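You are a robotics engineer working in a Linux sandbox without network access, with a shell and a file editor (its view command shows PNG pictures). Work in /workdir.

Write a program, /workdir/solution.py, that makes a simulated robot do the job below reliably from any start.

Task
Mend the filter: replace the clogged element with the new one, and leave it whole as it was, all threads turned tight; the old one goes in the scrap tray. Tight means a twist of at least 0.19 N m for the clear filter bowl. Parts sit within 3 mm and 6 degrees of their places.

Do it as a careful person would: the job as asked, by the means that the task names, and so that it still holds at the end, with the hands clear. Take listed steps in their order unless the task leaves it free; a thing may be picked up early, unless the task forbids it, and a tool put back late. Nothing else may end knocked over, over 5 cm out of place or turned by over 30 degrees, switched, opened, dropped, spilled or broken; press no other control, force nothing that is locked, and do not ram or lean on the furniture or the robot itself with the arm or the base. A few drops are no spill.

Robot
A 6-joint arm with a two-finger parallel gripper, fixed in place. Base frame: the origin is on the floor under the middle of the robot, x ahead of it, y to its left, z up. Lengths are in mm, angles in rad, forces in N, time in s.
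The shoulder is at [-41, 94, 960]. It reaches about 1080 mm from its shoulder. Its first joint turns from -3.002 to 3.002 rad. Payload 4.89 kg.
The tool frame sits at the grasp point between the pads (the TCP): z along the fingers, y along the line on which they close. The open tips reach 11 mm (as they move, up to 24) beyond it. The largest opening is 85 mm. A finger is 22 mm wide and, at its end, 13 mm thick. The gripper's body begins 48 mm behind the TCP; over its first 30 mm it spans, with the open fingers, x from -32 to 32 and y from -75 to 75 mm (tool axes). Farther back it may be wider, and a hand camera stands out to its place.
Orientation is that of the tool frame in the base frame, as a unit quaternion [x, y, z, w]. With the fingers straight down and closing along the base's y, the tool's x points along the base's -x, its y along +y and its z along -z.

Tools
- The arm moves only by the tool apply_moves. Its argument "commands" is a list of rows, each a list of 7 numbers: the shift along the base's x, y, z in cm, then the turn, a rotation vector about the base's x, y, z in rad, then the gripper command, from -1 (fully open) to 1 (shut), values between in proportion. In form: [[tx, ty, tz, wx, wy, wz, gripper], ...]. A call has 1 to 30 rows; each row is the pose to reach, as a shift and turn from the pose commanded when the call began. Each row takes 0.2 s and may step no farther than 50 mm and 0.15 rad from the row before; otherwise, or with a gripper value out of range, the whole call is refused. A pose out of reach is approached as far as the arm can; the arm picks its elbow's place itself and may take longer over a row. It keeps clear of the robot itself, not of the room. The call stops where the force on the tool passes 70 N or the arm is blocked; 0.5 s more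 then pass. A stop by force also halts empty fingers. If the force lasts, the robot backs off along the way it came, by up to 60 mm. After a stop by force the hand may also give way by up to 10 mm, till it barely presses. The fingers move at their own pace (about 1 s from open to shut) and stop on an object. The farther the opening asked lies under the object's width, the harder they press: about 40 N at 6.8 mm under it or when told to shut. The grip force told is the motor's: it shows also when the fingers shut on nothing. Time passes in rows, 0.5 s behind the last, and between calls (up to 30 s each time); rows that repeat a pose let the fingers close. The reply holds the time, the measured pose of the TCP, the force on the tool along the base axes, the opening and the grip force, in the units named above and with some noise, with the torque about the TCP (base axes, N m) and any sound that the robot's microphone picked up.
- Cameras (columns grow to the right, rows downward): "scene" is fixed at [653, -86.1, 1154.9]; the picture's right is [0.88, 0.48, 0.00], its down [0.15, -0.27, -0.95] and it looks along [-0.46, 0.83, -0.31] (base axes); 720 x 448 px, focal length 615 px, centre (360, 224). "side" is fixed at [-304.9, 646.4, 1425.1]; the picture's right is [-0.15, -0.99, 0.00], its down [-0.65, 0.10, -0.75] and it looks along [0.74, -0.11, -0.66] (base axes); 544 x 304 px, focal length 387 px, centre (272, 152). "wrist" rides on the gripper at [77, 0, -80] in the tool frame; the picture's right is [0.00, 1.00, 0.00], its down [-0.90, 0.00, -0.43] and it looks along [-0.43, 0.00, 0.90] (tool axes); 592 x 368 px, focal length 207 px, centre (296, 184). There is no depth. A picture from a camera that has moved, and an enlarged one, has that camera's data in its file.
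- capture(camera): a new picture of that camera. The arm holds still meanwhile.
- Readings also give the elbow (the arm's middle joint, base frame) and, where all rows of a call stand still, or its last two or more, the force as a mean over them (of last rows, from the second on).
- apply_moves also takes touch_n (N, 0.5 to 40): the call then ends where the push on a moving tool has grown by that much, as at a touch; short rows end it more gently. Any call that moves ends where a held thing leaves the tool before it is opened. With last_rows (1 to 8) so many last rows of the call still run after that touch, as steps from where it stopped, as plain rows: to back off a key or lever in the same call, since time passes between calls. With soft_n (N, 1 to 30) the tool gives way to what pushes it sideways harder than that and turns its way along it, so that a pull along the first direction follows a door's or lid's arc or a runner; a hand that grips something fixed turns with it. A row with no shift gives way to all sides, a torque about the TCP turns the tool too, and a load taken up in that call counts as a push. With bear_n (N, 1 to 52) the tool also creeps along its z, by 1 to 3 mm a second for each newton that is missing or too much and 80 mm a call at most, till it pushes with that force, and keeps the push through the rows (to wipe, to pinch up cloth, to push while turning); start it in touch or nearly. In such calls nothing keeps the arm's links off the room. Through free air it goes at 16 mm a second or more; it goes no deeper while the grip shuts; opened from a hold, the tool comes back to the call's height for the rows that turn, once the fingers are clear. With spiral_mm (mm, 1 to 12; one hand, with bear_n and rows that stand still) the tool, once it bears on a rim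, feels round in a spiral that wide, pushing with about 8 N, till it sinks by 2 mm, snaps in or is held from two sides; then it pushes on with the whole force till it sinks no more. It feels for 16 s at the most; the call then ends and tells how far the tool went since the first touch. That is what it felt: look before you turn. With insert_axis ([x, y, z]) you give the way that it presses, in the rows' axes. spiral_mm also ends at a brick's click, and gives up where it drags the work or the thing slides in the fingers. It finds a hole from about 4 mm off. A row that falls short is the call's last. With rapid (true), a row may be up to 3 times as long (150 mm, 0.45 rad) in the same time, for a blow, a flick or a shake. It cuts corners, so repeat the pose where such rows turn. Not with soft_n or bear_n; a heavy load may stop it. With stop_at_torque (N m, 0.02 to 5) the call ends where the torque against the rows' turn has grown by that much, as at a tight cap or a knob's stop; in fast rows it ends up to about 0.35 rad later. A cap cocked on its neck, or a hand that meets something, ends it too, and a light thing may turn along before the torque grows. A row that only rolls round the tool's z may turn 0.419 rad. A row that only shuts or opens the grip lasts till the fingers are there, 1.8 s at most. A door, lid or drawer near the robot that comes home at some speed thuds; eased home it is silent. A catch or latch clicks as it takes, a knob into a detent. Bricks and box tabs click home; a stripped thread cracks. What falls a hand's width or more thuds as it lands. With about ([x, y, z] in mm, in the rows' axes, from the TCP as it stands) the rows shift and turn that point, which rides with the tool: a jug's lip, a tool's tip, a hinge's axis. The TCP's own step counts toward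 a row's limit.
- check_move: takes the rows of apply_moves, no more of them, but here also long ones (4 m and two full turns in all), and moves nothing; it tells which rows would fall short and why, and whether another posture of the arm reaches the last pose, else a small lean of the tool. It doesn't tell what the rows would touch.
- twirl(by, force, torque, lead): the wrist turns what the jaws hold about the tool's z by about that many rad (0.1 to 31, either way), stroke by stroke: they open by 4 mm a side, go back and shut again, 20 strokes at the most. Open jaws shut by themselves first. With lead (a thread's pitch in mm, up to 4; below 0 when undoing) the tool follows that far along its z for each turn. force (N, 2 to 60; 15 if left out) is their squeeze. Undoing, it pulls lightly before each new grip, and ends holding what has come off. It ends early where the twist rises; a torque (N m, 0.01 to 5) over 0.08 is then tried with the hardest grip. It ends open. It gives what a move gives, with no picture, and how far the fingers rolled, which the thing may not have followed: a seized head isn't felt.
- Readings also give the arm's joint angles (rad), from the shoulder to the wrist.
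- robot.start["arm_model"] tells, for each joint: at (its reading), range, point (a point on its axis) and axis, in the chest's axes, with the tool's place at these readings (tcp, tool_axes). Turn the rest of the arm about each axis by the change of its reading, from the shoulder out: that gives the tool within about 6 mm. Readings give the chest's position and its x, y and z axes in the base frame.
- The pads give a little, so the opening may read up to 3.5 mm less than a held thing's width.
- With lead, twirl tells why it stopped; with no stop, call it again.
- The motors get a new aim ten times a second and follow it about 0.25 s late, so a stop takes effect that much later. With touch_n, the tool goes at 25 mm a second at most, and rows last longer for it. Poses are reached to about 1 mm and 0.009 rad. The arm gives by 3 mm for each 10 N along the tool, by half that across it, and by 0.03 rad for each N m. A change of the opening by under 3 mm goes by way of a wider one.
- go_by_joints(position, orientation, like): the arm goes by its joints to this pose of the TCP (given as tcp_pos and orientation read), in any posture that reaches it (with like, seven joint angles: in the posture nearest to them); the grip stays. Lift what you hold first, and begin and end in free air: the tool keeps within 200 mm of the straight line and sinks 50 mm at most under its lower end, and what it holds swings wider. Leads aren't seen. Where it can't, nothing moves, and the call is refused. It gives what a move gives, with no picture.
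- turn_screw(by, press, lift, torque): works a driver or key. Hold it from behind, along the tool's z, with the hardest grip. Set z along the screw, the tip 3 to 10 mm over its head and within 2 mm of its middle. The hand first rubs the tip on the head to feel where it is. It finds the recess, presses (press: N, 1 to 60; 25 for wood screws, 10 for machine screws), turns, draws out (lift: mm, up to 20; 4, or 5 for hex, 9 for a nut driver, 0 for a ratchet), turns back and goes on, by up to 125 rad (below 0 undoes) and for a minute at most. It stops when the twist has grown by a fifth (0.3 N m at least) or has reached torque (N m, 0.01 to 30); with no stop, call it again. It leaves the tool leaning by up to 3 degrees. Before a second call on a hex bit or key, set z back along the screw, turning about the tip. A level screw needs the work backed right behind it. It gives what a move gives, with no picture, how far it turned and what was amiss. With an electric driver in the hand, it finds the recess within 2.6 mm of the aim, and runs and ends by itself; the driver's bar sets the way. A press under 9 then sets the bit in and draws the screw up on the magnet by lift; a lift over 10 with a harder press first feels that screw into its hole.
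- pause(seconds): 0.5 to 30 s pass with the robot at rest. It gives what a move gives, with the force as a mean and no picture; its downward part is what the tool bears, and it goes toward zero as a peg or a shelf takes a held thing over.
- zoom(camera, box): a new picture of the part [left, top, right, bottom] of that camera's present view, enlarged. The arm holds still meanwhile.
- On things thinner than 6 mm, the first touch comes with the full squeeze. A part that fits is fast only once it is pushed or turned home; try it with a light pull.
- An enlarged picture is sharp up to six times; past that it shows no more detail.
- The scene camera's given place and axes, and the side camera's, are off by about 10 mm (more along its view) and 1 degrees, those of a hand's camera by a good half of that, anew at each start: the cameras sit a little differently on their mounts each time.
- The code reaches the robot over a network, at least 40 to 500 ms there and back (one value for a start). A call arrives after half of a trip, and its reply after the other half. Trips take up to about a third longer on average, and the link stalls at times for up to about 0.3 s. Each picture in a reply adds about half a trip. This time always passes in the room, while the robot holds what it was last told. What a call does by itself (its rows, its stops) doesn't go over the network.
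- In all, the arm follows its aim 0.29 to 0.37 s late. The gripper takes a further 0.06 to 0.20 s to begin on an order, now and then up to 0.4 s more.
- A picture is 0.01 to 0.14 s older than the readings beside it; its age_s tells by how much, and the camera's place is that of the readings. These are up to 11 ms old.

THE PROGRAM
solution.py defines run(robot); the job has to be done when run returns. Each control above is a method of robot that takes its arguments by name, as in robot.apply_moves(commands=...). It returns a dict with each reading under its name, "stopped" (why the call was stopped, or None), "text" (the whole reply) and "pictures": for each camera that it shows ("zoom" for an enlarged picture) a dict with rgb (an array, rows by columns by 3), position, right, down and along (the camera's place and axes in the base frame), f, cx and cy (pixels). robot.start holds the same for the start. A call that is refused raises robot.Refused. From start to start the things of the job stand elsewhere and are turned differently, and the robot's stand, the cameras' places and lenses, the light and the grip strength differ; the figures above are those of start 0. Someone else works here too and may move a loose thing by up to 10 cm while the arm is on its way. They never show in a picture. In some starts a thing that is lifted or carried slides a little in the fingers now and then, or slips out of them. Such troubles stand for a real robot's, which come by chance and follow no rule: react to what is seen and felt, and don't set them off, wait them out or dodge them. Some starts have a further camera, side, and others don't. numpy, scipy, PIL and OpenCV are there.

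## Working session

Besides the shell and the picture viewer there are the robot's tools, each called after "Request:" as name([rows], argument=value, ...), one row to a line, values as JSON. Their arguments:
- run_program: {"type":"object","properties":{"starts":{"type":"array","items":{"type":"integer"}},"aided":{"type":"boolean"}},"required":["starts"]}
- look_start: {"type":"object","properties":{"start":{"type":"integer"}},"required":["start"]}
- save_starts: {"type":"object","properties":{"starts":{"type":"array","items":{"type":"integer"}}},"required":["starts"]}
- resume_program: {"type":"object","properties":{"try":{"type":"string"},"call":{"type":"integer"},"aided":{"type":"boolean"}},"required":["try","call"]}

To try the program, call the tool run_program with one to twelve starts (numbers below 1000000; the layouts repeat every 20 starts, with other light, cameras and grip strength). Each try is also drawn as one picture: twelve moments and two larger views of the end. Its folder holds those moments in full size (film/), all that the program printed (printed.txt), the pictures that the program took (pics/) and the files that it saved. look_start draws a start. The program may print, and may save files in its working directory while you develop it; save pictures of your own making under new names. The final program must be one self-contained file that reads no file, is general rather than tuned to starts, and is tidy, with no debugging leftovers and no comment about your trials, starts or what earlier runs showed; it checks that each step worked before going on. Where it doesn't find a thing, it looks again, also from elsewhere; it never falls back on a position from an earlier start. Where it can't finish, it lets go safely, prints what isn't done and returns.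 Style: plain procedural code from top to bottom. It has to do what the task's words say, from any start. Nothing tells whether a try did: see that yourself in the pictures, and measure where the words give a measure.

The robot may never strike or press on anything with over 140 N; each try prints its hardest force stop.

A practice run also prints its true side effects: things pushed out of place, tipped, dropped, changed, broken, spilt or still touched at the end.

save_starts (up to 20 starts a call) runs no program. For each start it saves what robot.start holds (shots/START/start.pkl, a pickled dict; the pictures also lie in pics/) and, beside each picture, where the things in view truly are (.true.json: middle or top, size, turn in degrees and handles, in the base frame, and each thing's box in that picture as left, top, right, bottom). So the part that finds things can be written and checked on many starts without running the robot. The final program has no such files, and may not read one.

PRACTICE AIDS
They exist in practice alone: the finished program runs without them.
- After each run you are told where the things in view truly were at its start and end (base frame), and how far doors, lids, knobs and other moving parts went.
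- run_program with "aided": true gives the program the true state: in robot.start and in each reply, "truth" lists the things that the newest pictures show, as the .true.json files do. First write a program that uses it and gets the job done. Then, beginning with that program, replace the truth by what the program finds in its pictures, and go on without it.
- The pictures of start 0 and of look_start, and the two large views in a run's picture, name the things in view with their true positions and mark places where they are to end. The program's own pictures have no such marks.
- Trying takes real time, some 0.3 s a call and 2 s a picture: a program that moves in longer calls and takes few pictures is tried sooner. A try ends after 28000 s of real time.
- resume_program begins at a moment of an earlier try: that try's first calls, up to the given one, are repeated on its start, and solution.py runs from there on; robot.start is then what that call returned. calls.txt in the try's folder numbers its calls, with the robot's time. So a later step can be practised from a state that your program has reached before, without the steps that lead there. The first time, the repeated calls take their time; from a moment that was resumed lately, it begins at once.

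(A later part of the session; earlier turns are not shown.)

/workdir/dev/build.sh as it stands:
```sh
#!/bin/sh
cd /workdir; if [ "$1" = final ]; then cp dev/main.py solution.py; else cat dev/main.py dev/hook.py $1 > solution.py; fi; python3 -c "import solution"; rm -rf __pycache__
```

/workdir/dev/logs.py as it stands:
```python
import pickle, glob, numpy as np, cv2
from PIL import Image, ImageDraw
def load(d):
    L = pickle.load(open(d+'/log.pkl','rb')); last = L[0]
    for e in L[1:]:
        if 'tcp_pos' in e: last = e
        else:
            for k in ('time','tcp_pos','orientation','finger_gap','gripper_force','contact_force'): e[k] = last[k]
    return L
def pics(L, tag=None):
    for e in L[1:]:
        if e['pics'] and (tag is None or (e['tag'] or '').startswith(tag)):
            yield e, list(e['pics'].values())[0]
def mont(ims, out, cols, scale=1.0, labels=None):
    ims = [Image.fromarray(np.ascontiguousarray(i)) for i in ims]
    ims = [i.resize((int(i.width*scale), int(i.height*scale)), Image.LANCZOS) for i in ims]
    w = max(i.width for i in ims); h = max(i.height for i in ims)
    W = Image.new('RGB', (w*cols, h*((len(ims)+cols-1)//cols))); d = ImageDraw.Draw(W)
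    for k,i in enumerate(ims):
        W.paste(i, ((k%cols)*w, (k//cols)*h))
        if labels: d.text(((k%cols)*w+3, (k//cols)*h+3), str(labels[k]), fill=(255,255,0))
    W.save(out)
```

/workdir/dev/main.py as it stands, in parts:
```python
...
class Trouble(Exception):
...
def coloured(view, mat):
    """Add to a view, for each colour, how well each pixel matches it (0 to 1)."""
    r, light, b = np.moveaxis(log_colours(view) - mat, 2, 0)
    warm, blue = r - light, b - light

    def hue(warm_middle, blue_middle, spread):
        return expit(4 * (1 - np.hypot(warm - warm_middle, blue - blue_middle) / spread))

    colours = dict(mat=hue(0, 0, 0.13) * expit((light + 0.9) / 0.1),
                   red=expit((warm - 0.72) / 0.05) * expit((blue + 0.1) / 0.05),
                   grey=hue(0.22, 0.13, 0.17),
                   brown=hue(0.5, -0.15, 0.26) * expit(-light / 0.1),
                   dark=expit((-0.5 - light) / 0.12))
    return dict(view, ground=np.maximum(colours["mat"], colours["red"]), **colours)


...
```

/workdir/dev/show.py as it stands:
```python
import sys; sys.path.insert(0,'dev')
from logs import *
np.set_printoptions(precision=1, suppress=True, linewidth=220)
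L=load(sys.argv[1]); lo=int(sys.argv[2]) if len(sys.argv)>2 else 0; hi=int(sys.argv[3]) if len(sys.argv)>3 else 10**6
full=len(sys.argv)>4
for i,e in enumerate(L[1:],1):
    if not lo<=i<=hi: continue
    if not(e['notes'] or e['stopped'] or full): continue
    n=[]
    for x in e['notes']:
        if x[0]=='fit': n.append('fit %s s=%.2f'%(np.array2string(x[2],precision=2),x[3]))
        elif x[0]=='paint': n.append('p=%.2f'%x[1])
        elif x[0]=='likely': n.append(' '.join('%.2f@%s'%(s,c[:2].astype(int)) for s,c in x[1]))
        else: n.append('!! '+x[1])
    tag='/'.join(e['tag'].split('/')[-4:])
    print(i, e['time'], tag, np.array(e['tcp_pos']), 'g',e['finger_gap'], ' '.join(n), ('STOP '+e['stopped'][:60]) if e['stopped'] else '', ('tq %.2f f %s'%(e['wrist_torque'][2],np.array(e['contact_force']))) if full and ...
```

View /workdir/runs/014_start40/film.png

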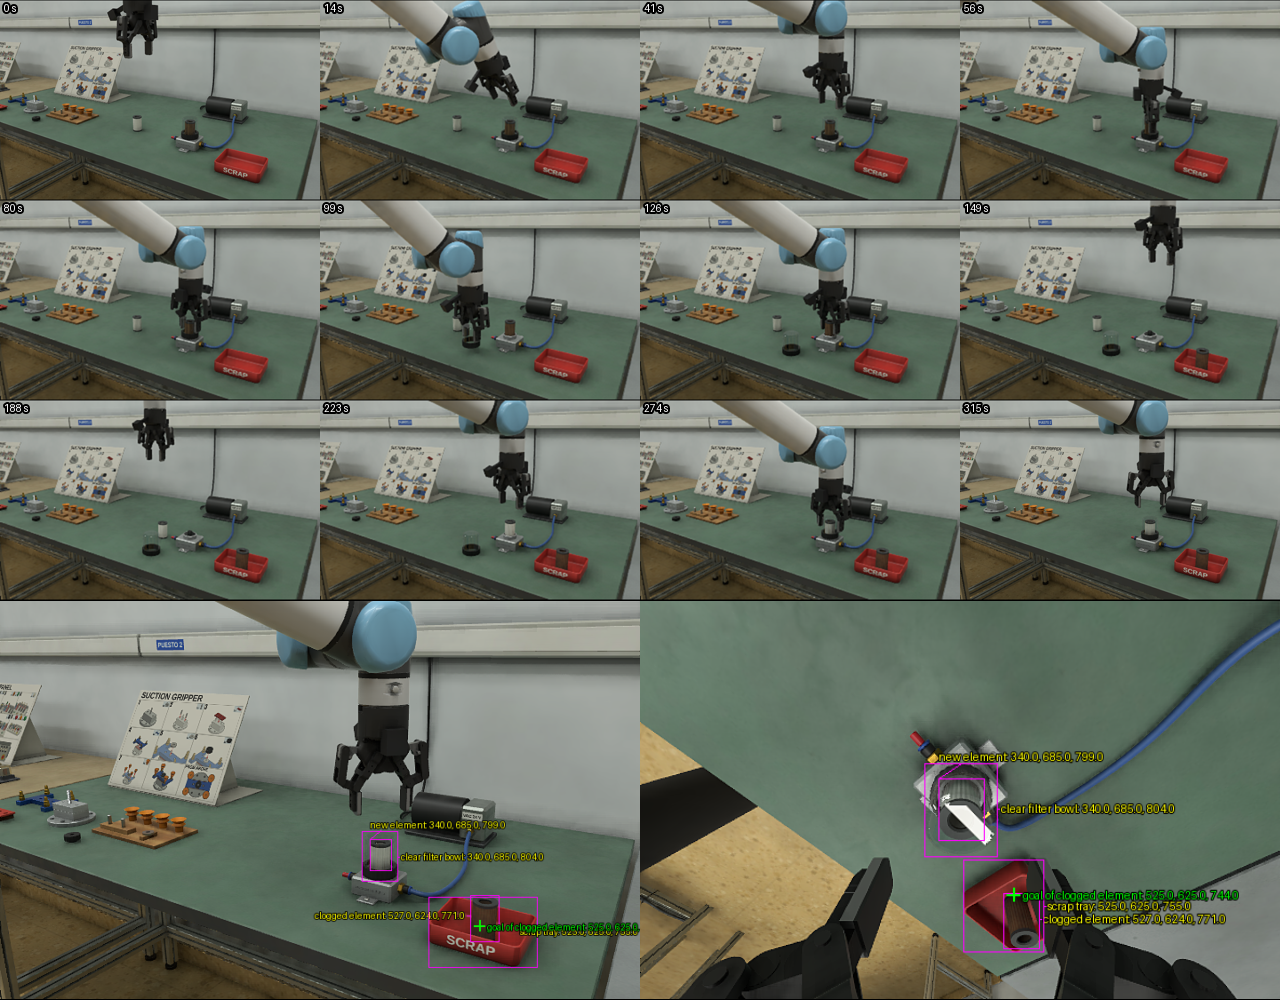

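```bash
cd /workdir && python3 - <<'E'
s=open('dev/main.py').read()
s=s.replace("dark=expit((-0.5 - light) / 0.12))","dark=hue(0.15, 0.1, 0.35) * expit((-0.5 - light) / 0.12))")
open('dev/main.py','w').write(s)
E
dev/build.sh
```

```text
(no output)
```

Request:
run_program(starts=[41,42,43,44,45,46,47,48,49,50,53,59], aided=true)

```text
start 41: the program ran to its end; ended at 320 s after 210 calls; force stops 0; side effects: none; picture: runs/015_start41/film.png
truly, at the start (base frame, mm): new element middle [312.0, 749.0, 767.0], turned -28.0 degrees; clear filter bowl middle [440.0, 735.0, 804.0], turned 0.0 degrees; clogged element middle [440.0, 735.0, 799.0], turned 0.0 degrees; scrap tray top [625.0, 675.0, 744.0], turned 0.0 degrees; thick washer middle [-73.0, 702.0, 759.0], turned 0.0 degrees; orange suction cup middle [-50.0, 765.0, 762.0], turned -90.0 degrees; wooden parts board middle [-125.0, 735.0, 749.0], turned 0.0 degrees
truly, at the end (base frame, mm): new element middle [440.0, 735.0, 799.0], turned -9.0 degrees; clear filter bowl middle [440.0, 735.0, 804.0], turned 61.0 degrees; clogged element middle [626.0, 677.0, 771.0], turned -46.0 degrees; scrap tray top [625.0, 675.0, 744.0], turned 0.0 degrees; scrap tray middle [625.0, 675.0, 755.0], turned 0.0 degrees
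The filter is mended.

start 42: the program ran to its end; ended at 329 s after 199 calls; force stops 0; side effects: none; picture: runs/015_start42/film.png
truly, at the start (base frame, mm): new element middle [497.0, 409.0, 767.0], turned -103.0 degrees; clear filter bowl middle [440.0, 535.0, 804.0], turned 0.0 degrees; clogged element middle [440.0, 535.0, 799.0], turned 0.0 degrees; scrap tray top [625.0, 475.0, 744.0], turned 0.0 degrees
truly, at the end (base frame, mm): new element middle [440.0, 535.0, 799.0], turned -107.0 degrees; clear filter bowl middle [440.0, 535.0, 804.0], turned 15.0 degrees; clogged element middle [626.0, 476.0, 771.0], turned 36.0 degrees; scrap tray top [625.0, 475.0, 744.0], turned 0.0 degrees; scrap tray middle [625.0, 475.0, 755.0], turned 0.0 degrees
The filter is mended.

start 43: the program ran to its end; ended at 272 s after 202 calls; force stops 0; side effects: none; picture: runs/015_start43/film.png
truly, at the start (base frame, mm): new element middle [388.0, 620.0, 767.0], turned 97.0 degrees; clear filter bowl middle [540.0, 535.0, 804.0], turned 0.0 degrees; clogged element middle [540.0, 535.0, 799.0], turned 0.0 degrees; scrap tray top [725.0, 475.0, 744.0], turned 0.0 degrees; scrap tray middle [725.0, 475.0, 755.0], turned 0.0 degrees
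truly, at the end (base frame, mm): new element middle [540.0, 535.0, 799.0], turned 83.0 degrees; clear filter bowl middle [540.0, 535.0, 804.0], turned 25.0 degrees; clogged element middle [726.0, 478.0, 771.0], turned 117.0 degrees; scrap tray top [725.0, 475.0, 744.0], turned 0.0 degrees; scrap tray middle [725.0, 475.0, 755.0], turned 0.0 degrees
The filter is mended.

start 44: the program ran to its end; ended at 326 s after 209 calls; force stops 0; side effects: none; picture: runs/015_start44/film.png
truly, at the start (base frame, mm): new element middle [214.0, 594.0, 767.0], turned 174.0 degrees; clear filter bowl middle [390.0, 735.0, 804.0], turned 0.0 degrees; clogged element middle [390.0, 735.0, 799.0], turned 0.0 degrees; scrap tray top [575.0, 675.0, 744.0], turned 0.0 degrees; thick washer middle [-123.0, 702.0, 759.0], turned 0.0 degrees
truly, at the end (base frame, mm): new element middle [390.0, 735.0, 799.0], turned 165.0 degrees; clear filter bowl middle [390.0, 735.0, 804.0], turned 14.0 degrees; clogged element middle [574.0, 672.0, 771.0], turned -51.0 degrees; scrap tray top [575.0, 675.0, 744.0], turned 0.0 degrees; scrap tray middle [575.0, 675.0, 755.0], turned 0.0 degrees
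The filter is mended.

start 45: the program ran to its end; ended at 302 s after 207 calls; force stops 0; side effects: none; picture: runs/015_start45/film.png
truly, at the start (base frame, mm): new element middle [430.0, 601.0, 767.0], turned 115.0 degrees; clear filter bowl middle [540.0, 585.0, 804.0], turned 0.0 degrees; clogged element middle [540.0, 585.0, 799.0], turned 0.0 degrees; scrap tray top [454.0, 459.0, 744.0], turned -3.0 degrees; scrap tray middle [454.0, 459.0, 755.0], turned -3.0 degrees; orange suction cup middle [50.0, 615.0, 762.0], turned -90.0 degrees; thick washer middle [27.0, 552.0, 759.0], turned 0.0 degrees
truly, at the end (base frame, mm): new element middle [540.0, 585.0, 799.0], turned 137.0 degrees; clear filter bowl middle [540.0, 585.0, 804.0], turned 27.0 degrees; clogged element middle [454.0, 458.0, 771.0], turned -20.0 degrees; scrap tray top [454.0, 459.0, 744.0], turned -3.0 degrees; scrap tray middle [454.0, 459.0, 755.0], turned -3.0 degrees
The filter is mended.

start 46: the program ran to its end; ended at 579 s after 466 calls; force stops 0; side effects: none; picture: runs/015_start46/film.png
truly, at the start (base frame, mm): new element middle [488.0, 463.0, 767.0], turned 5.0 degrees; clear filter bowl middle [490.0, 585.0, 804.0], turned 0.0 degrees; clogged element middle [490.0, 585.0, 799.0], turned 0.0 degrees; scrap tray top [675.0, 525.0, 744.0], turned 0.0 degrees
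truly, at the end (base frame, mm): new element middle [490.0, 585.0, 799.0], turned -22.0 degrees; clear filter bowl middle [490.0, 585.0, 804.0], turned 142.0 degrees; clogged element middle [674.0, 525.0, 771.0], turned 126.0 degrees; scrap tray top [675.0, 525.0, 744.0], turned 0.0 degrees; scrap tray middle [675.0, 525.0, 755.0], turned 0.0 degrees; black servo middle [1100.0, 488.0, 750.0], turned 8.0 degrees; yellow sensor middle [1096.0, 614.0, 749.0], turned -12.0 degrees
While trying to take the bowl off: no bowl is seen on the filter
While trying to screw the bowl on tight: the bowl is not fully down
While trying to screw the bowl on tight: the bowl is not fully down
While trying to screw the bowl on tight: the bowl is not to be found
While trying to screw the bowl on tight: the bowl is not to be found
While trying to screw the bowl on tight: a pose was out of reach
Not done: screw the bowl on tight

start 47: the program ran to its end; ended at 295 s after 207 calls; force stops 0; side effects: none; picture: runs/015_start47/film.png
truly, at the start (base frame, mm): new element middle [364.0, 657.0, 767.0], turned 163.0 degrees; clear filter bowl middle [340.0, 535.0, 804.0], turned 0.0 degrees; clogged element middle [340.0, 535.0, 799.0], turned 0.0 degrees; scrap tray top [525.0, 475.0, 744.0], turned 0.0 degrees
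truly, at the end (base frame, mm): new element middle [340.0, 535.0, 799.0], turned -169.0 degrees; clear filter bowl middle [340.0, 535.0, 804.0], turned 66.0 degrees; clogged element middle [526.0, 477.0, 771.0], turned -47.0 degrees; scrap tray top [525.0, 475.0, 744.0], turned 0.0 degrees; scrap tray middle [525.0, 475.0, 755.0], turned 0.0 degrees
The filter is mended.

start 48: the program ran to its end; ended at 810 s after 554 calls; force stops 0; side effects: none; picture: runs/015_start48/film.png
truly, at the start (base frame, mm): new element middle [353.0, 556.0, 767.0], turned 158.0 degrees; clear filter bowl middle [540.0, 585.0, 804.0], turned 0.0 degrees; clogged element middle [540.0, 585.0, 799.0], turned 0.0 degrees; scrap tray top [725.0, 525.0, 744.0], turned 0.0 degrees
truly, at the end (base frame, mm): new element middle [540.0, 585.0, 799.0], turned 147.0 degrees; clear filter bowl middle [540.0, 585.0, 804.0], turned -115.0 degrees; clogged element middle [723.0, 524.0, 771.0], turned 114.0 degrees; scrap tray top [725.0, 525.0, 744.0], turned 0.0 degrees; scrap tray middle [725.0, 525.0, 755.0], turned 0.0 degrees
While trying to screw the bowl on tight: the bowl is not fully down
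While trying to screw the bowl on tight: the bowl is not fully down
While trying to screw the bowl on tight: the bowl is not fully down
The filter is mended.

start 49: the program ran to its end; ended at 339 s after 201 calls; force stops 0; side effects: none; picture: runs/015_start49/film.png
truly, at the start (base frame, mm): new element middle [436.0, 496.0, 767.0], turned 137.0 degrees; clear filter bowl middle [390.0, 635.0, 804.0], turned 0.0 degrees; clogged element middle [390.0, 635.0, 799.0], turned 0.0 degrees; scrap tray top [575.0, 575.0, 744.0], turned 0.0 degrees; thick washer middle [-123.0, 602.0, 759.0], turned 0.0 degrees; orange suction cup middle [-100.0, 665.0, 762.0], turned -90.0 degrees; wooden parts board middle [-175.0, 635.0, 749.0], turned 0.0 degrees
truly, at the end (base frame, mm): new element middle [390.0, 635.0, 799.0], turned 133.0 degrees; clear filter bowl middle [390.0, 635.0, 804.0], turned 66.0 degrees; clogged element middle [574.0, 576.0, 771.0], turned 117.0 degrees; scrap tray top [575.0, 575.0, 744.0], turned 0.0 degrees; scrap tray middle [575.0, 575.0, 755.0], turned 0.0 degrees
The filter is mended.

start 50: the program ran to its end; ended at 332 s after 206 calls; force stops 0; side effects: none; picture: runs/015_start50/film.png
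truly, at the start (base frame, mm): new element middle [459.0, 451.0, 767.0], turned 123.0 degrees; clear filter bowl middle [490.0, 535.0, 804.0], turned 0.0 degrees; clogged element middle [490.0, 535.0, 799.0], turned 0.0 degrees; scrap tray top [675.0, 475.0, 744.0], turned 0.0 degrees; orange suction cup middle [0.0, 565.0, 762.0], turned -90.0 degrees; thick washer middle [-23.0, 502.0, 759.0], turned 0.0 degrees; wooden parts board middle [-75.0, 535.0, 749.0], turned 0.0 degrees
truly, at the end (base frame, mm): new element middle [490.0, 535.0, 799.0], turned 132.0 degrees; clear filter bowl middle [490.0, 535.0, 804.0], turned 8.0 degrees; clogged element middle [674.0, 477.0, 771.0], turned -21.0 degrees; scrap tray top [675.0, 475.0, 744.0], turned 0.0 degrees; scrap tray middle [675.0, 475.0, 755.0], turned 0.0 degrees
The filter is mended.

start 53: the program ran to its end; ended at 317 s after 201 calls; force stops 0; side effects: none; picture: runs/015_start53/film.png
truly, at the start (base frame, mm): new element middle [717.0, 569.0, 767.0], turned -9.0 degrees; clear filter bowl middle [540.0, 535.0, 804.0], turned 0.0 degrees; clogged element middle [540.0, 535.0, 799.0], turned 0.0 degrees; scrap tray top [725.0, 475.0, 744.0], turned 0.0 degrees
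truly, at the end (base frame, mm): new element middle [540.0, 535.0, 799.0], turned -61.0 degrees; clear filter bowl middle [540.0, 535.0, 804.0], turned 63.0 degrees; clogged element middle [724.0, 478.0, 771.0], turned 117.0 degrees; scrap tray top [725.0, 475.0, 744.0], turned 0.0 degrees; scrap tray middle [725.0, 475.0, 755.0], turned 0.0 degrees
The filter is mended.

start 59: the program ran to its end; ended at 360 s after 236 calls; force stops 0; side effects: none; picture: runs/015_start59/film.png
truly, at the start (base frame, mm): new element middle [534.0, 763.0, 767.0], turned -73.0 degrees; clear filter bowl middle [490.0, 635.0, 804.0], turned 0.0 degrees; clogged element middle [490.0, 635.0, 799.0], turned 0.0 degrees; scrap tray top [391.0, 552.0, 744.0], turned -179.0 degrees; scrap tray middle [391.0, 552.0, 755.0], turned -179.0 degrees
truly, at the end (base frame, mm): new element middle [491.0, 635.0, 799.0], turned -71.0 degrees; clear filter bowl middle [490.0, 635.0, 804.0], turned -141.0 degrees; clogged element middle [391.0, 554.0, 771.0], turned 45.0 degrees; scrap tray top [391.0, 552.0, 744.0], turned -179.0 degrees; scrap tray middle [391.0, 552.0, 755.0], turned -179.0 degrees
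The filter is mended.
```

```bash
cd /workdir && for s in 46 48; do python3 dev/show.py runs/015_start$s | grep -E "bowl_height|!!"; done; for d in runs/015_*; do echo $d $(python3 dev/show.py $d | grep -E "bowl_height" | sed 's/.* \([0-9.]*\) *\] s=/\1 s=/'); done
cat > dev/m3.py <<'E'
import sys; sys.path.insert(0,'dev')
from logs import *
ims=[];lab=[]
for d in ['runs/015_start46','runs/015_start48','runs/015_start41']:
    L=load(d); n=0
    for i,e in enumerate(L[1:],1):
        if 'bowl_height' in e['tag'] and e['pics'] and n<4: ims.append(e['pics']['zoom']['rgb']); lab.append(f'{d[5:]} {i}'); n+=1
mont(ims,'pics/m3.png',4,0.8,lab)
E
python3 dev/m3.py
```

```text
25 34.8 take_bowl_off/bowl_height/close_view [488.2 587.3 891.2] g 72.6 fit [489.73 585.15 803.2 ] s=2.44 p=0.45 !! no bowl is seen on the filter  
31 39.8 take_bowl_off/bowl_height/close_view [491.7 585.7 891. ] g 72.6 fit [489.73 585.15 803.5 ] s=2.66 p=0.52  
152 210.3 put_bowl_on/bowl_height/close_view [490.3 584.1 892.2] g 72.3 fit [489.73 585.15 816.85] s=0.85  
214 304.4 put_bowl_on/bowl_height/close_view [489.7 585.1 891.2] g 71.5 fit [489.73 585.15 804.2 ] s=2.56 p=0.47 !! the bowl is not fully down  
217 306.8 put_bowl_on/bowl_height/close_view [489.2 585.6 891.5] g 71.5 fit [489.73 585.15 803.8 ] s=2.57 p=0.59  
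320 472.3 put_bowl_on/bowl_height/close_view [490.5 585.4 890.5] g 72.6 fit [489.73 585.15 803.8 ] s=2.87 p=0.50 !! the bowl is not fully down  
323 474.7 put_bowl_on/bowl_height/close_view [489.1 585.7 890.9] g 72.6 fit [489.73 585.15 804.3 ] s=2.59 p=0.47  
372 508.2 fetch/search/locate/close_view [ 226.8  489.5 1021. ] g 72.6 fit [413.75 975.45 771.4 ] s=0.22 !! the bowl is not to be found  
375 514.4 put_bowl_on/bowl_height/close_view [490.4 584.5 884.8] g 72.6 fit [489.73 585.15 803.05] s=2.48 p=0.39  
424 545.9 fetch/search/locate/close_view [ 224.3  487.7 1024.2] g 72.6 fit [437.6 958.2 771.4] s=0.39 !! the bowl is not to be found  
427 551.2 put_bowl_on/bowl_height/close_view [490.8 587.7 886.5] g 72.6 fit [489.73 585.15 802.65] s=2.44 p=0.43  
466 579.2 overview/travel/move/send [ 761.   512.1 1023.5] g 72.6 !! a pose was out of reach  
25 34.1 take_bowl_off/bowl_height/close_view [537.7 584.7 893.2] g 72.3 fit [539.57 585.47 801.41] s=2.54 p=0.69  
151 197.0 put_bowl_on/bowl_height/close_view [540.  585.5 890.7] g 72.0 fit [539.57 585.47 815.06] s=0.79  
233 306.0 put_bowl_on/bowl_height/close_view [539.7 586.  891. ] g 72.3 fit [539.57 585.47 803.66] s=2.75 p=0.67 !! the bowl is not fully down  
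236 308.4 put_bowl_on/bowl_height/close_view [539.6 586.  891. ] g 72.3 fit [539.57 585.47 803.36] s=2.75 p=0.74  
340 473.4 put_bowl_on/bowl_height/close_view [539.9 584.9 891.2] g 71.9 fit [539.57 585.47 803.91] s=2.77 p=0.85 !! the bowl is not fully down  
343 475.8 put_bowl_on/bowl_height/close_view [539.9 584.7 891.2] g 71.9 fit [539.57 585.47 802.76] s=2.64 p=0.72  
447 642.9 put_bowl_on/bowl_height/close_view [539.7 585.9 890.3] g 72.3 fit [539.57 585.47 803.16] s=2.79 p=0.75 !! the bowl is not fully down  
450 645.3 put_bowl_on/bowl_height/close_view [539.9 584.5 891.8] g 72.3 fit [539.57 585.47 802.76] s=2.65 p=0.78  
554 810.1 put_bowl_on/bowl_height/close_view [538.8 585.5 891.1] g 72.4 fit [539.57 585.47 802.71] s=2.56 p=0.74  
runs/015_start41 804.13 s=2.59 p=0.80 817.58 s=0.71 803.98 s=2.70 p=0.72
runs/015_start42 803.53 s=2.54 p=0.58 810.83 s=0.69 804.68 s=2.80 p=0.59
runs/015_start43 803.54 s=2.76 p=0.72 818.34 s=0.81 802.74 s=2.81 p=0.63
runs/015_start44 803.31 s=2.59 p=0.86 818.86 s=0.91 802.91 s=2.80 p=0.87
runs/015_start45 805.39 s=2.61 p=0.61 816.04 s=0.79 803.89 s=2.65 p=0.75
runs/015_start46 s=2.44 p=0.45 !! no bowl is seen on the filter s=2.66 p=0.52 816.85 s=0.85 s=2.56 p=0.47 !! the bowl is not fully down s=2.57 p=0.59 s=2.87 p=0.50 !! the bowl is not fully down s=2.59 p=0.47 803.05 s=2.48 p=0.39 802.65 s=2.44 p=0.43
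runs/015_start47 803.59 s=2.57 p=0.65 815.59 s=0.73 802.64 s=2.60 p=0.57
runs/015_start48 801.41 s=2.54 p=0.69 815.06 s=0.79 803.66 s=2.75 p=0.67 !! the bowl is not fully down 803.36 s=2.75 p=0.74 803.91 s=2.77 p=0.85 !! the bowl is not fully down 802.76 s=2.64 p=0.72 803.16 s=2.79 p=0.75 !! the bowl is not fully down 802.76 s=2.65 p=0.78 802.71 s=2.56 p=0.74
runs/015_start49 s=2.52 p=0.65 s=0.71 s=2.50 p=0.71
runs/015_start50 802.67 s=2.55 p=0.52 815.67 s=0.73 803.62 s=2.76 p=0.74
runs/015_start53 802.84 s=2.50 p=0.81 817.04 s=0.81 802.89 s=2.76 p=0.69
runs/015_start59 805.56 s=2.60 p=0.61 819.71 s=0.72 803.61 s=2.64 p=0.68
```

View /workdir/pics/m3.png

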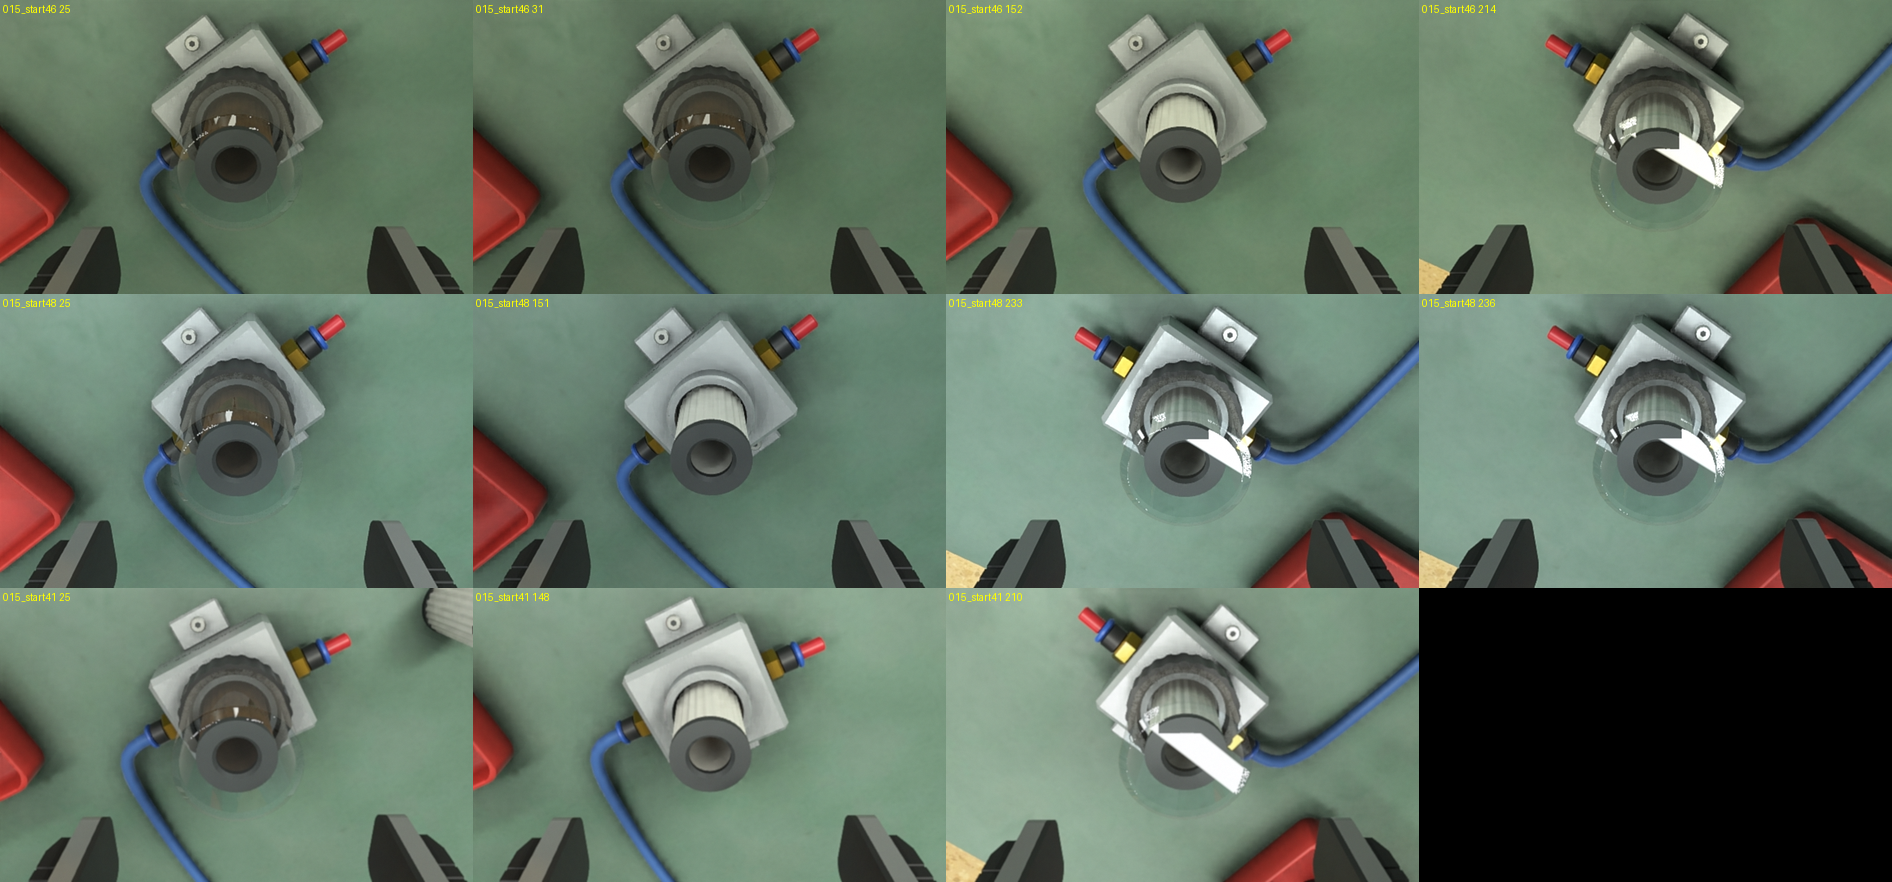

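```bash
cd /workdir && cat > dev/tq.py <<'E'
import sys; sys.path.insert(0,'dev')
from logs import *
for d in sorted(sum([glob.glob(a) for a in sys.argv[1:]],[])):
    L=load(d); out=[]
    for i,e in enumerate(L[1:],1):
        if 'screw_on' in e['tag'] and e['name']=='apply_moves':
            j=e['joint angles'][-1]
            if 'tighten' in e['tag']: out.append('%.2f'%e['wrist_torque'][2])
            elif e['tag'].endswith('screw_on/twist/send'): out.append('[%s j6=%.2f z=%.1f]'%('S' if e['stopped'] else '-',j,e['tcp_pos'][2]))
    F=[e['gripper_force'] for e in L[1:] if 'screw_on/twist' in e['tag']]
    print(d[5:], 'F',F[:1], ' '.join(out))
E
python3 dev/tq.py 'runs/01[45]_*'; python3 dev/show.py runs/015_start59 | grep -E "fetch|!!|lower"
```

```text
014_start40 F [42.1] [- j6=2.81 z=816.5] [- j6=2.80 z=814.9] [S j6=1.47 z=812.2] 0.26 0.28 0.31 0.35 0.37
015_start41 F [25.9] [- j6=2.80 z=817.5] [- j6=2.80 z=815.1] [S j6=1.54 z=813.4] 0.23 0.29 0.34 0.37 0.38
015_start42 F [27.1] [- j6=2.81 z=817.2] [- j6=2.81 z=814.4] [S j6=2.28 z=813.9] 0.24 0.24 0.33 0.34 0.38
015_start43 F [29.3] [- j6=2.79 z=816.7] [- j6=2.79 z=813.9] [S j6=2.14 z=813.2] 0.24 0.29 0.33 0.37 0.32
015_start44 F [21.7] [- j6=2.80 z=815.4] [- j6=2.80 z=813.2] [S j6=1.52 z=813.2] 0.27 0.31 0.33 0.33 0.35
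015_start45 F [28.7] [- j6=2.80 z=817.1] [- j6=2.80 z=815.2] [S j6=1.49 z=813.0] 0.25 0.32 0.32 0.32 0.36 0.50
015_start46 F [40.0] [- j6=2.80 z=816.1] [- j6=2.80 z=814.9] [S j6=1.51 z=813.1] 0.23 0.28 0.32 0.33 0.37 [- j6=2.80 z=815.6] [- j6=2.80 z=814.2] [S j6=1.49 z=812.5] 0.23 0.28 0.32 0.33 0.36
015_start47 F [40.7] [- j6=2.80 z=815.6] [- j6=2.79 z=815.3] [S j6=1.44 z=812.9] 0.24 0.25 0.30 0.37 0.34
015_start48 F [26.1] [- j6=2.80 z=815.2] [- j6=2.80 z=813.4] [S j6=1.50 z=812.2] 0.25 0.35 0.35 0.36 [- j6=2.80 z=814.7] [- j6=2.80 z=813.9] [S j6=1.50 z=812.7] 0.22 0.28 0.31 0.31 0.39 [- j6=2.80 z=815.4] [- j6=2.80 z=814.4] [S j6=1.49 z=813.2] 0.23 0.27 0.33 0.32 0.30 0.84 [- j6=2.80 z=815.7] [- j6=2.79 z=813.9] [S j6=1.52 z=812.4] 0.24 0.30 0.36 0.36
015_start49 F [29.9] [- j6=2.79 z=838.1] [- j6=2.81 z=814.0] [S j6=1.47 z=813.3] 0.24 0.29 0.32 0.34 0.37
015_start50 F [40.9] [- j6=2.80 z=816.8] [- j6=2.80 z=813.7] [S j6=2.43 z=812.6] 0.23 0.27 0.34 0.30 0.34 0.78
015_start53 F [37.4] [- j6=2.79 z=817.0] [- j6=2.80 z=814.8] [S j6=1.50 z=812.6] 0.24 0.27 0.33 0.33 0.35
015_start59 F [25.1] [- j6=2.80 z=821.4] [- j6=2.80 z=814.7] [- j6=2.80 z=814.4] [S j6=-1.79 z=813.3] 0.31 0.31 0.35 0.37
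64 118.5 set_down/lower_to/move/send [575.9 529.  780.4] g 50.5  STOP stopped in row 10: the force on the tool changed by as much  
97 161.5 set_down/lower_to/move/send [391.  553.5 775.5] g 30.7  STOP stopped in row 11: the force on the tool changed by as much  
107 173.0 fetch/search/overview/wide_view [ 512.7  667.3 1020. ] g 72.0 0.95@[536 760] 0.78@[572 512] 0.77@[484 912]  
108 173.0 fetch/search/locate/close_view [ 512.7  667.3 1020. ] g 72.0 fit [536.65 762.1  767.31] s=3.82 p=0.96  
113 176.5 fetch/search/overview/wide_view [ 514.1  729.1 1020.5] g 72.0 0.94@[536 760] 0.80@[564 536] 0.77@[728 808]  
114 176.5 fetch/search/locate/close_view [ 514.1  729.1 1020.5] g 72.0 fit [535.2  762.4  767.31] s=3.61 p=0.96  
118 182.1 fetch/pick/locate/close_view [536.  761.1 894.2] g 51.7 fit [534.25 763.35 767.31] s=3.53 p=0.96  
120 186.6 fetch/pick/locate/close_view [535.7 763.6 821.6] g 51.7 fit [531.35 767.25 767.31] s=0.33  
126 192.0 fetch/search/overview/wide_view [ 513.7  729.  1020.2] g 51.7 0.95@[516 836] 0.80@[692 832] 0.80@[564 532]  
127 192.0 fetch/search/locate/close_view [ 513.7  729.  1020.2] g 51.7 fit [518.75 837.95 767.31] s=3.82 p=0.96  
134 196.3 fetch/search/overview/wide_view [ 462.1  732.3 1019.3] g 51.7 0.89@[516 836] 0.81@[628 840] 0.80@[428 932]  
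135 196.3 fetch/search/locate/close_view [ 462.1  732.3 1019.3] g 51.7 fit [518.6  836.65 767.31] s=3.87 p=0.96  
141 201.9 fetch/pick/locate/close_view [517.3 837.6 892.8] g 51.7 fit [515.65 839.25 767.31] s=3.76 p=0.96  
143 206.5 fetch/pick/locate/close_view [516.  838.7 821.9] g 51.7 fit [515.95 839.25 767.31] s=3.81 p=0.96  
145 209.8 fetch/pick/locate/close_view [516.  839.7 779. ] g 51.7 fit [515.8  838.9  767.31] s=3.69 p=0.96  
152 218.9 fetch/pick/check_hold/close_view [515.5 837.7 892.1] g 32.3 fit [11.85  0.29] s=2.73  
159 231.0 fit_new_element/lower_to/move/send [490.3 634.6 811.6] g 32.3  STOP stopped in row 16: the force on the tool changed by as much  
174 247.5 fetch/search/overview/wide_view [ 605.   557.3 1022. ] g 72.1 0.62@[400 984] 0.57@[652 804]  
175 247.5 fetch/search/locate/close_view [ 605.   557.3 1022. ] g 72.1 fit [395.75 992.6  772.31] s=0.45  
176 247.5 fetch/search/locate/close_view [ 605.   557.3 1022. ] g 72.1 fit [645.15 804.8  772.31] s=0.22  
179 251.6 fetch/search/overview/wide_view [ 467.1  673.5 1019. ] g 72.1 0.58@[572 528] 0.57@[460 912]  
180 251.6 fetch/search/locate/close_view [ 467.1  673.5 1019. ] g 72.1 fit [573.95 526.2  772.31] s=2.18 p=0.65  
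184 257.2 fetch/pick/locate/close_view [574.2 525.8 892.7] g 72.1 fit [577.5  529.15 772.31] s=2.99 p=0.83  
186 261.3 fetch/pick/locate/close_view [576.2 529.3 832.7] g 72.1 fit [577.15 529.8  772.31] s=2.69 p=0.93  
188 265.0 fetch/pick/locate/close_view [577.6 529.8 779.9] g 72.1 fit [577.   529.95 772.31] s=2.42 p=0.84  
195 274.1 fetch/pick/check_hold/close_view [577.2 529.2 892.2] g 50.6 fit [7.65 0.04] s=2.43  
203 289.2 put_bowl_on/lower_to/move/send [491.1 634.5 827.9] g 50.1  STOP stopped in row 20: the force on the tool changed by as much  
```

```bash
cd /workdir && cat > dev/slides.py <<'E'
import sys; sys.path.insert(0,'dev')
from logs import *
from scipy.spatial.transform import Rotation
np.set_printoptions(precision=1, suppress=True, linewidth=220)
for d in sorted(sum([glob.glob(a) for a in sys.argv[1:]],[])):
    L=load(d); prev=None
    for i,e in enumerate(L[1:],1):
        if 'check_hold' in e['tag'] and e['notes'] and e['notes'][0][0]=='fit':
            _,st,b,s=e['notes'][0]; P=np.array(e['tcp_pos'])
            T=[t for t in e.get('truth',[]) if 'centre' in t and np.linalg.norm(t['centre']-P)<50]
            ct=Rotation.from_quat(e['orientation']).inv().apply(T[0]['centre']-P) if T else None
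            if abs(b[0]-(st[0]-8))>2.5 or s<2 or (ct is not None and abs(np.hypot(ct[0],ct[2])-b[0])>2): print(d[5:],i,e['time'],'/'.join(e['tag'].split('/')[:-2]),'hang %.1f -> %.1f lean %.2f s %.2f'%(st[0]-8,b[0],b[1],s),ct,T[0]['name'] if T else '',T[0]['tilt'] if T else '')
E
python3 dev/slides.py 'runs/015_*'; python3 dev/show.py runs/015_start49 160 190 full | cut -c1-210;  python3 dev/show.py runs/015_start59 193 215 full | cut -c1-210
```

```text
015_start41 64 107.7 take_bowl_off/park/set_down hang 7.8 -> 7.4 lean 0.04 s 1.78 [ 1.2 -0.3  8. ] clear filter bowl 0
015_start44 54 102.4 take_bowl_off/park/set_down/carry_to hang 8.6 -> 10.6 lean -0.03 s 2.35 [0.6 0.4 8.1] clear filter bowl 0
015_start44 62 113.1 take_bowl_off/park/set_down hang 10.6 -> 9.4 lean -0.01 s 1.87 [-0.1 -0.2  8. ] clear filter bowl 0
015_start44 175 254.7 put_bowl_on/fetch/pick hang 9.0 -> 9.7 lean -0.02 s 2.85 [0.8 0.1 7.5] clear filter bowl 0
015_start46 255 373.7 put_bowl_on/park/set_down hang 9.2 -> 9.1 lean -0.00 s 2.00 [-0.1  0.2  8.5] clear filter bowl 0
015_start49 54 102.2 take_bowl_off hang 9.0 -> 31.8 lean -0.00 s 3.07 [ 0.4  0.8 31.7] clear filter bowl 1
015_start49 168 264.6 put_bowl_on/fetch/pick hang 9.0 -> 26.5 lean -0.00 s 2.97 [-0.6 -0.2 27. ] clear filter bowl 0
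015_start49 171 271.3 put_bowl_on/carry_to hang 26.5 -> 29.9 lean -0.02 s 3.48 [-0.5 -0.1 29.7] clear filter bowl 0
015_start59 91 151.6 scrap_old_element/set_down/carry_to hang 11.6 -> 4.1 lean 0.01 s 2.80 [ 0.3 -0.2  4.3] clogged element 0
015_start59 197 277.9 put_bowl_on/carry_to hang 7.6 -> 12.7 lean 0.06 s 2.75 [ 1.7  0.1 12.7] clear filter bowl 1
160 254.5 fetch/pick/move/send [295.  551.2 781.1] g 71.3   tq 0.01 f [ 0.  -0.5 -0.1]
161 254.5 fetch/pick/locate/close_view [295.  551.2 781.1] g 71.3 fit [295.   551.65 771.7 ] s=2.44 p=0.85  
162 256.3 pick/settle/move/send [295.1 551.1 780.2] g 71.3   tq -0.01 f [-0.2 -0.3  0. ]
163 257.4 pick/settle/move/send [294.5 552.2 780.7] g 72.2   tq -0.03 f [-0.2  0.2 -0.5]
164 258.7 pick/settle/move/send [296.4 551.5 780.6] g 72.2   tq 0.00 f [-0.3 -0.9 -0.5]
165 259.8 pick/settle/move/send [294.1 551.5 781.7] g 72.2   tq -0.01 f [-0.9 -0.4  1.3]
166 262.4 pick/close_on/set_fingers/send [294.1 551.5 781.8] g 50.0   tq 0.01 f [-0.8  0.2 -0.1]
167 264.6 pick/rise/move/send [293.7 552.5 891. ] g 50.0   tq 0.02 f [ 0.  -0.5  0. ]
168 264.6 fetch/pick/check_hold/close_view [293.7 552.5 891. ] g 50.0 fit [26.45 -0.  ] s=2.97  
169 266.5 carry_to/rise/move/send [293.7 552.6 909.4] g 50.0   tq -0.03 f [ 0.6  0.1 -0.9]
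170 271.3 put_bowl_on/carry_to/move/send [389.4 634.  908.7] g 50.0   tq -0.04 f [-0.5 -0.8 -1. ]
171 271.3 put_bowl_on/carry_to/check_hold/close_view [389.4 634.  908.7] g 50.0 fit [29.9  -0.02] s=3.48  
172 273.3 carry_to/rise/move/send [388.6 634.4 912.4] g 50.0   tq 0.02 f [ 0.4  0.8 -0.1]
173 274.5 lower_to/settle/move/send [390.2 634.2 900.5] g 50.0   tq -0.02 f [-0.2  0.3  0.1]
174 275.7 lower_to/settle/move/send [389.8 635.1 899.3] g 50.0   tq -0.02 f [ 0.1 -0.4 -0.8]
175 276.9 lower_to/settle/move/send [389.9 635.1 899.4] g 50.0   tq -0.01 f [ 0.1  0.1 -0.6]
176 278.0 lower_to/settle/move/send [390.  634.4 900.1] g 50.0   tq 0.00 f [0.4 0.4 0. ]
177 283.2 put_bowl_on/lower_to/move/send [390.4 634.  842.9] g 50.0   tq 0.00 f [-0.2  3.6  1.8]
178 284.6 put_bowl_on/lower_to/move/send [390.  634.9 839.6] g 50.0  STOP stopped in row 3: the force on the tool changed by as much a tq 0.01 f [1.8 4.2 0.7]
179 291.2 put_bowl_on/screw_on/twist/send [390.2 635.3 838.1] g 50.0   tq 0.03 f [2.1 5.5 3.2]
180 293.8 screw_on/grip_bowl/set_fingers/send [390.2 635.4 838.1] g 72.2   tq 0.02 f [0.4 0.1 0.5]
181 298.2 screw_on/grip_bowl/twist/send [389.9 633.5 836.4] g 72.2   tq 0.00 f [0.7 0.8 0.4]
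182 299.6 grip_bowl/settle/move/send [390.2 634.2 816.4] g 72.2   tq -0.01 f [-0.3 -0.6  0.7]
183 300.8 grip_bowl/settle/move/send [389.9 635.2 816.7] g 72.2   tq 0.02 f [0.6 0.4 0.9]
184 302.0 grip_bowl/settle/move/send [389.5 633.6 815.6] g 72.2   tq 0.03 f [-0.7 -0.7  1.4]
185 303.2 grip_bowl/settle/move/send [390.  635.1 815.6] g 72.2   tq -0.03 f [ 0.4  0.3 -0.5]
186 305.1 grip_bowl/close_on/set_fingers/send [390.1 634.9 815.8] g 50.7   tq -0.02 f [-0.8 -0.4 -0.1]
187 311.9 put_bowl_on/screw_on/twist/send [390.3 635.  814. ] g 50.7   tq 0.04 f [-0.5 -1.3  6.4]
188 314.1 screw_on/grip_bowl/set_fingers/send [390.3 635.  814.1] g 72.7   tq -0.03 f [-0.7 -1.2 -0.6]
189 318.5 screw_on/grip_bowl/twist/send [389.7 634.7 811.2] g 72.7   tq 0.00 f [ 0.3 -0.4 -0.1]
190 319.7 grip_bowl/settle/move/send [389.8 634.6 814.5] g 72.7   tq 0.01 f [ 0.9 -0.7 -1.1]
193 272.0 pick/close_on/set_fingers/send [576.8 530.5 781.5] g 50.6   tq -0.01 f [ 0.   0.  -0.4]
194 274.1 pick/rise/move/send [577.2 529.2 892.2] g 50.6   tq -0.04 f [-0.5  0.1  0. ]
195 274.1 fetch/pick/check_hold/close_view [577.2 529.2 892.2] g 50.6 fit [7.65 0.04] s=2.43  
196 277.9 put_bowl_on/carry_to/move/send [490.5 636.4 892.7] g 50.1   tq 0.00 f [ 0.3 -0.6 -0.4]
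197 277.9 put_bowl_on/carry_to/check_hold/close_view [490.5 636.4 892.7] g 50.1 fit [12.7   0.06] s=2.75  
198 279.8 carry_to/rise/move/send [490.9 636.6 895.5] g 50.1   tq 0.01 f [ 0.2  0.6 -0.8]
199 280.9 lower_to/settle/move/send [490.7 635.3 883.5] g 50.1   tq -0.01 f [-0.3  1.  -0.7]
200 282.0 lower_to/settle/move/send [490.3 634.3 883.4] g 50.1   tq -0.03 f [-0.1 -0.8 -0.9]
201 283.1 lower_to/settle/move/send [490.7 635.3 883. ] g 50.1   tq 0.00 f [ 0.3 -0.4 -0.1]
202 284.3 lower_to/settle/move/send [489.4 634.5 882.8] g 50.1   tq -0.01 f [ 0.7 -0.6 -0.7]
203 289.2 put_bowl_on/lower_to/move/send [491.1 634.5 827.9] g 50.1  STOP stopped in row 20: the force on the tool changed by as much  tq 0.00 f [-0.5  0.9 -0.8]
204 295.7 put_bowl_on/screw_on/twist/send [489.5 633.8 821.4] g 50.1   tq 0.01 f [-4.9 -2.7  3.7]
205 297.9 screw_on/grip_bowl/set_fingers/send [489.4 633.8 821.3] g 72.4   tq -0.04 f [-0.3  0.   0.2]
206 302.3 screw_on/grip_bowl/twist/send [491.6 634.3 820.2] g 72.4   tq -0.03 f [-0.5  0.5  0.3]
207 303.4 grip_bowl/settle/move/send [489.7 635.5 817.1] g 72.4   tq -0.02 f [0.  0.8 0.6]
208 304.5 grip_bowl/settle/move/send [490.3 634.5 816.2] g 72.4   tq 0.03 f [0.  0.1 0.1]
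209 305.8 grip_bowl/settle/move/send [490.6 635.2 817.3] g 72.4   tq 0.01 f [ 0.7 -0.5  0.2]
210 306.9 grip_bowl/settle/move/send [490.5 635.3 816.2] g 72.4   tq 0.01 f [ 0.1 -0.4 -0.8]
211 308.8 grip_bowl/close_on/set_fingers/send [490.6 635.2 816.4] g 50.8   tq -0.02 f [ 0.5 -0.2 -0.4]
212 315.5 put_bowl_on/screw_on/twist/send [490.2 635.4 814.7] g 50.8   tq 0.06 f [-1.4 -2.4  5.1]
213 317.8 screw_on/grip_bowl/set_fingers/send [490.2 635.4 814.7] g 72.3   tq -0.01 f [-0.5 -0.1  0. ]
214 321.9 screw_on/grip_bowl/twist/send [490.8 634.5 812.2] g 72.3   tq 0.00 f [ 0.4 -0.3  0.1]
215 323.0 grip_bowl/settle/move/send [490.2 635.6 814.9] g 72.3   tq 0.00 f [0.6 0.1 0.1]
```

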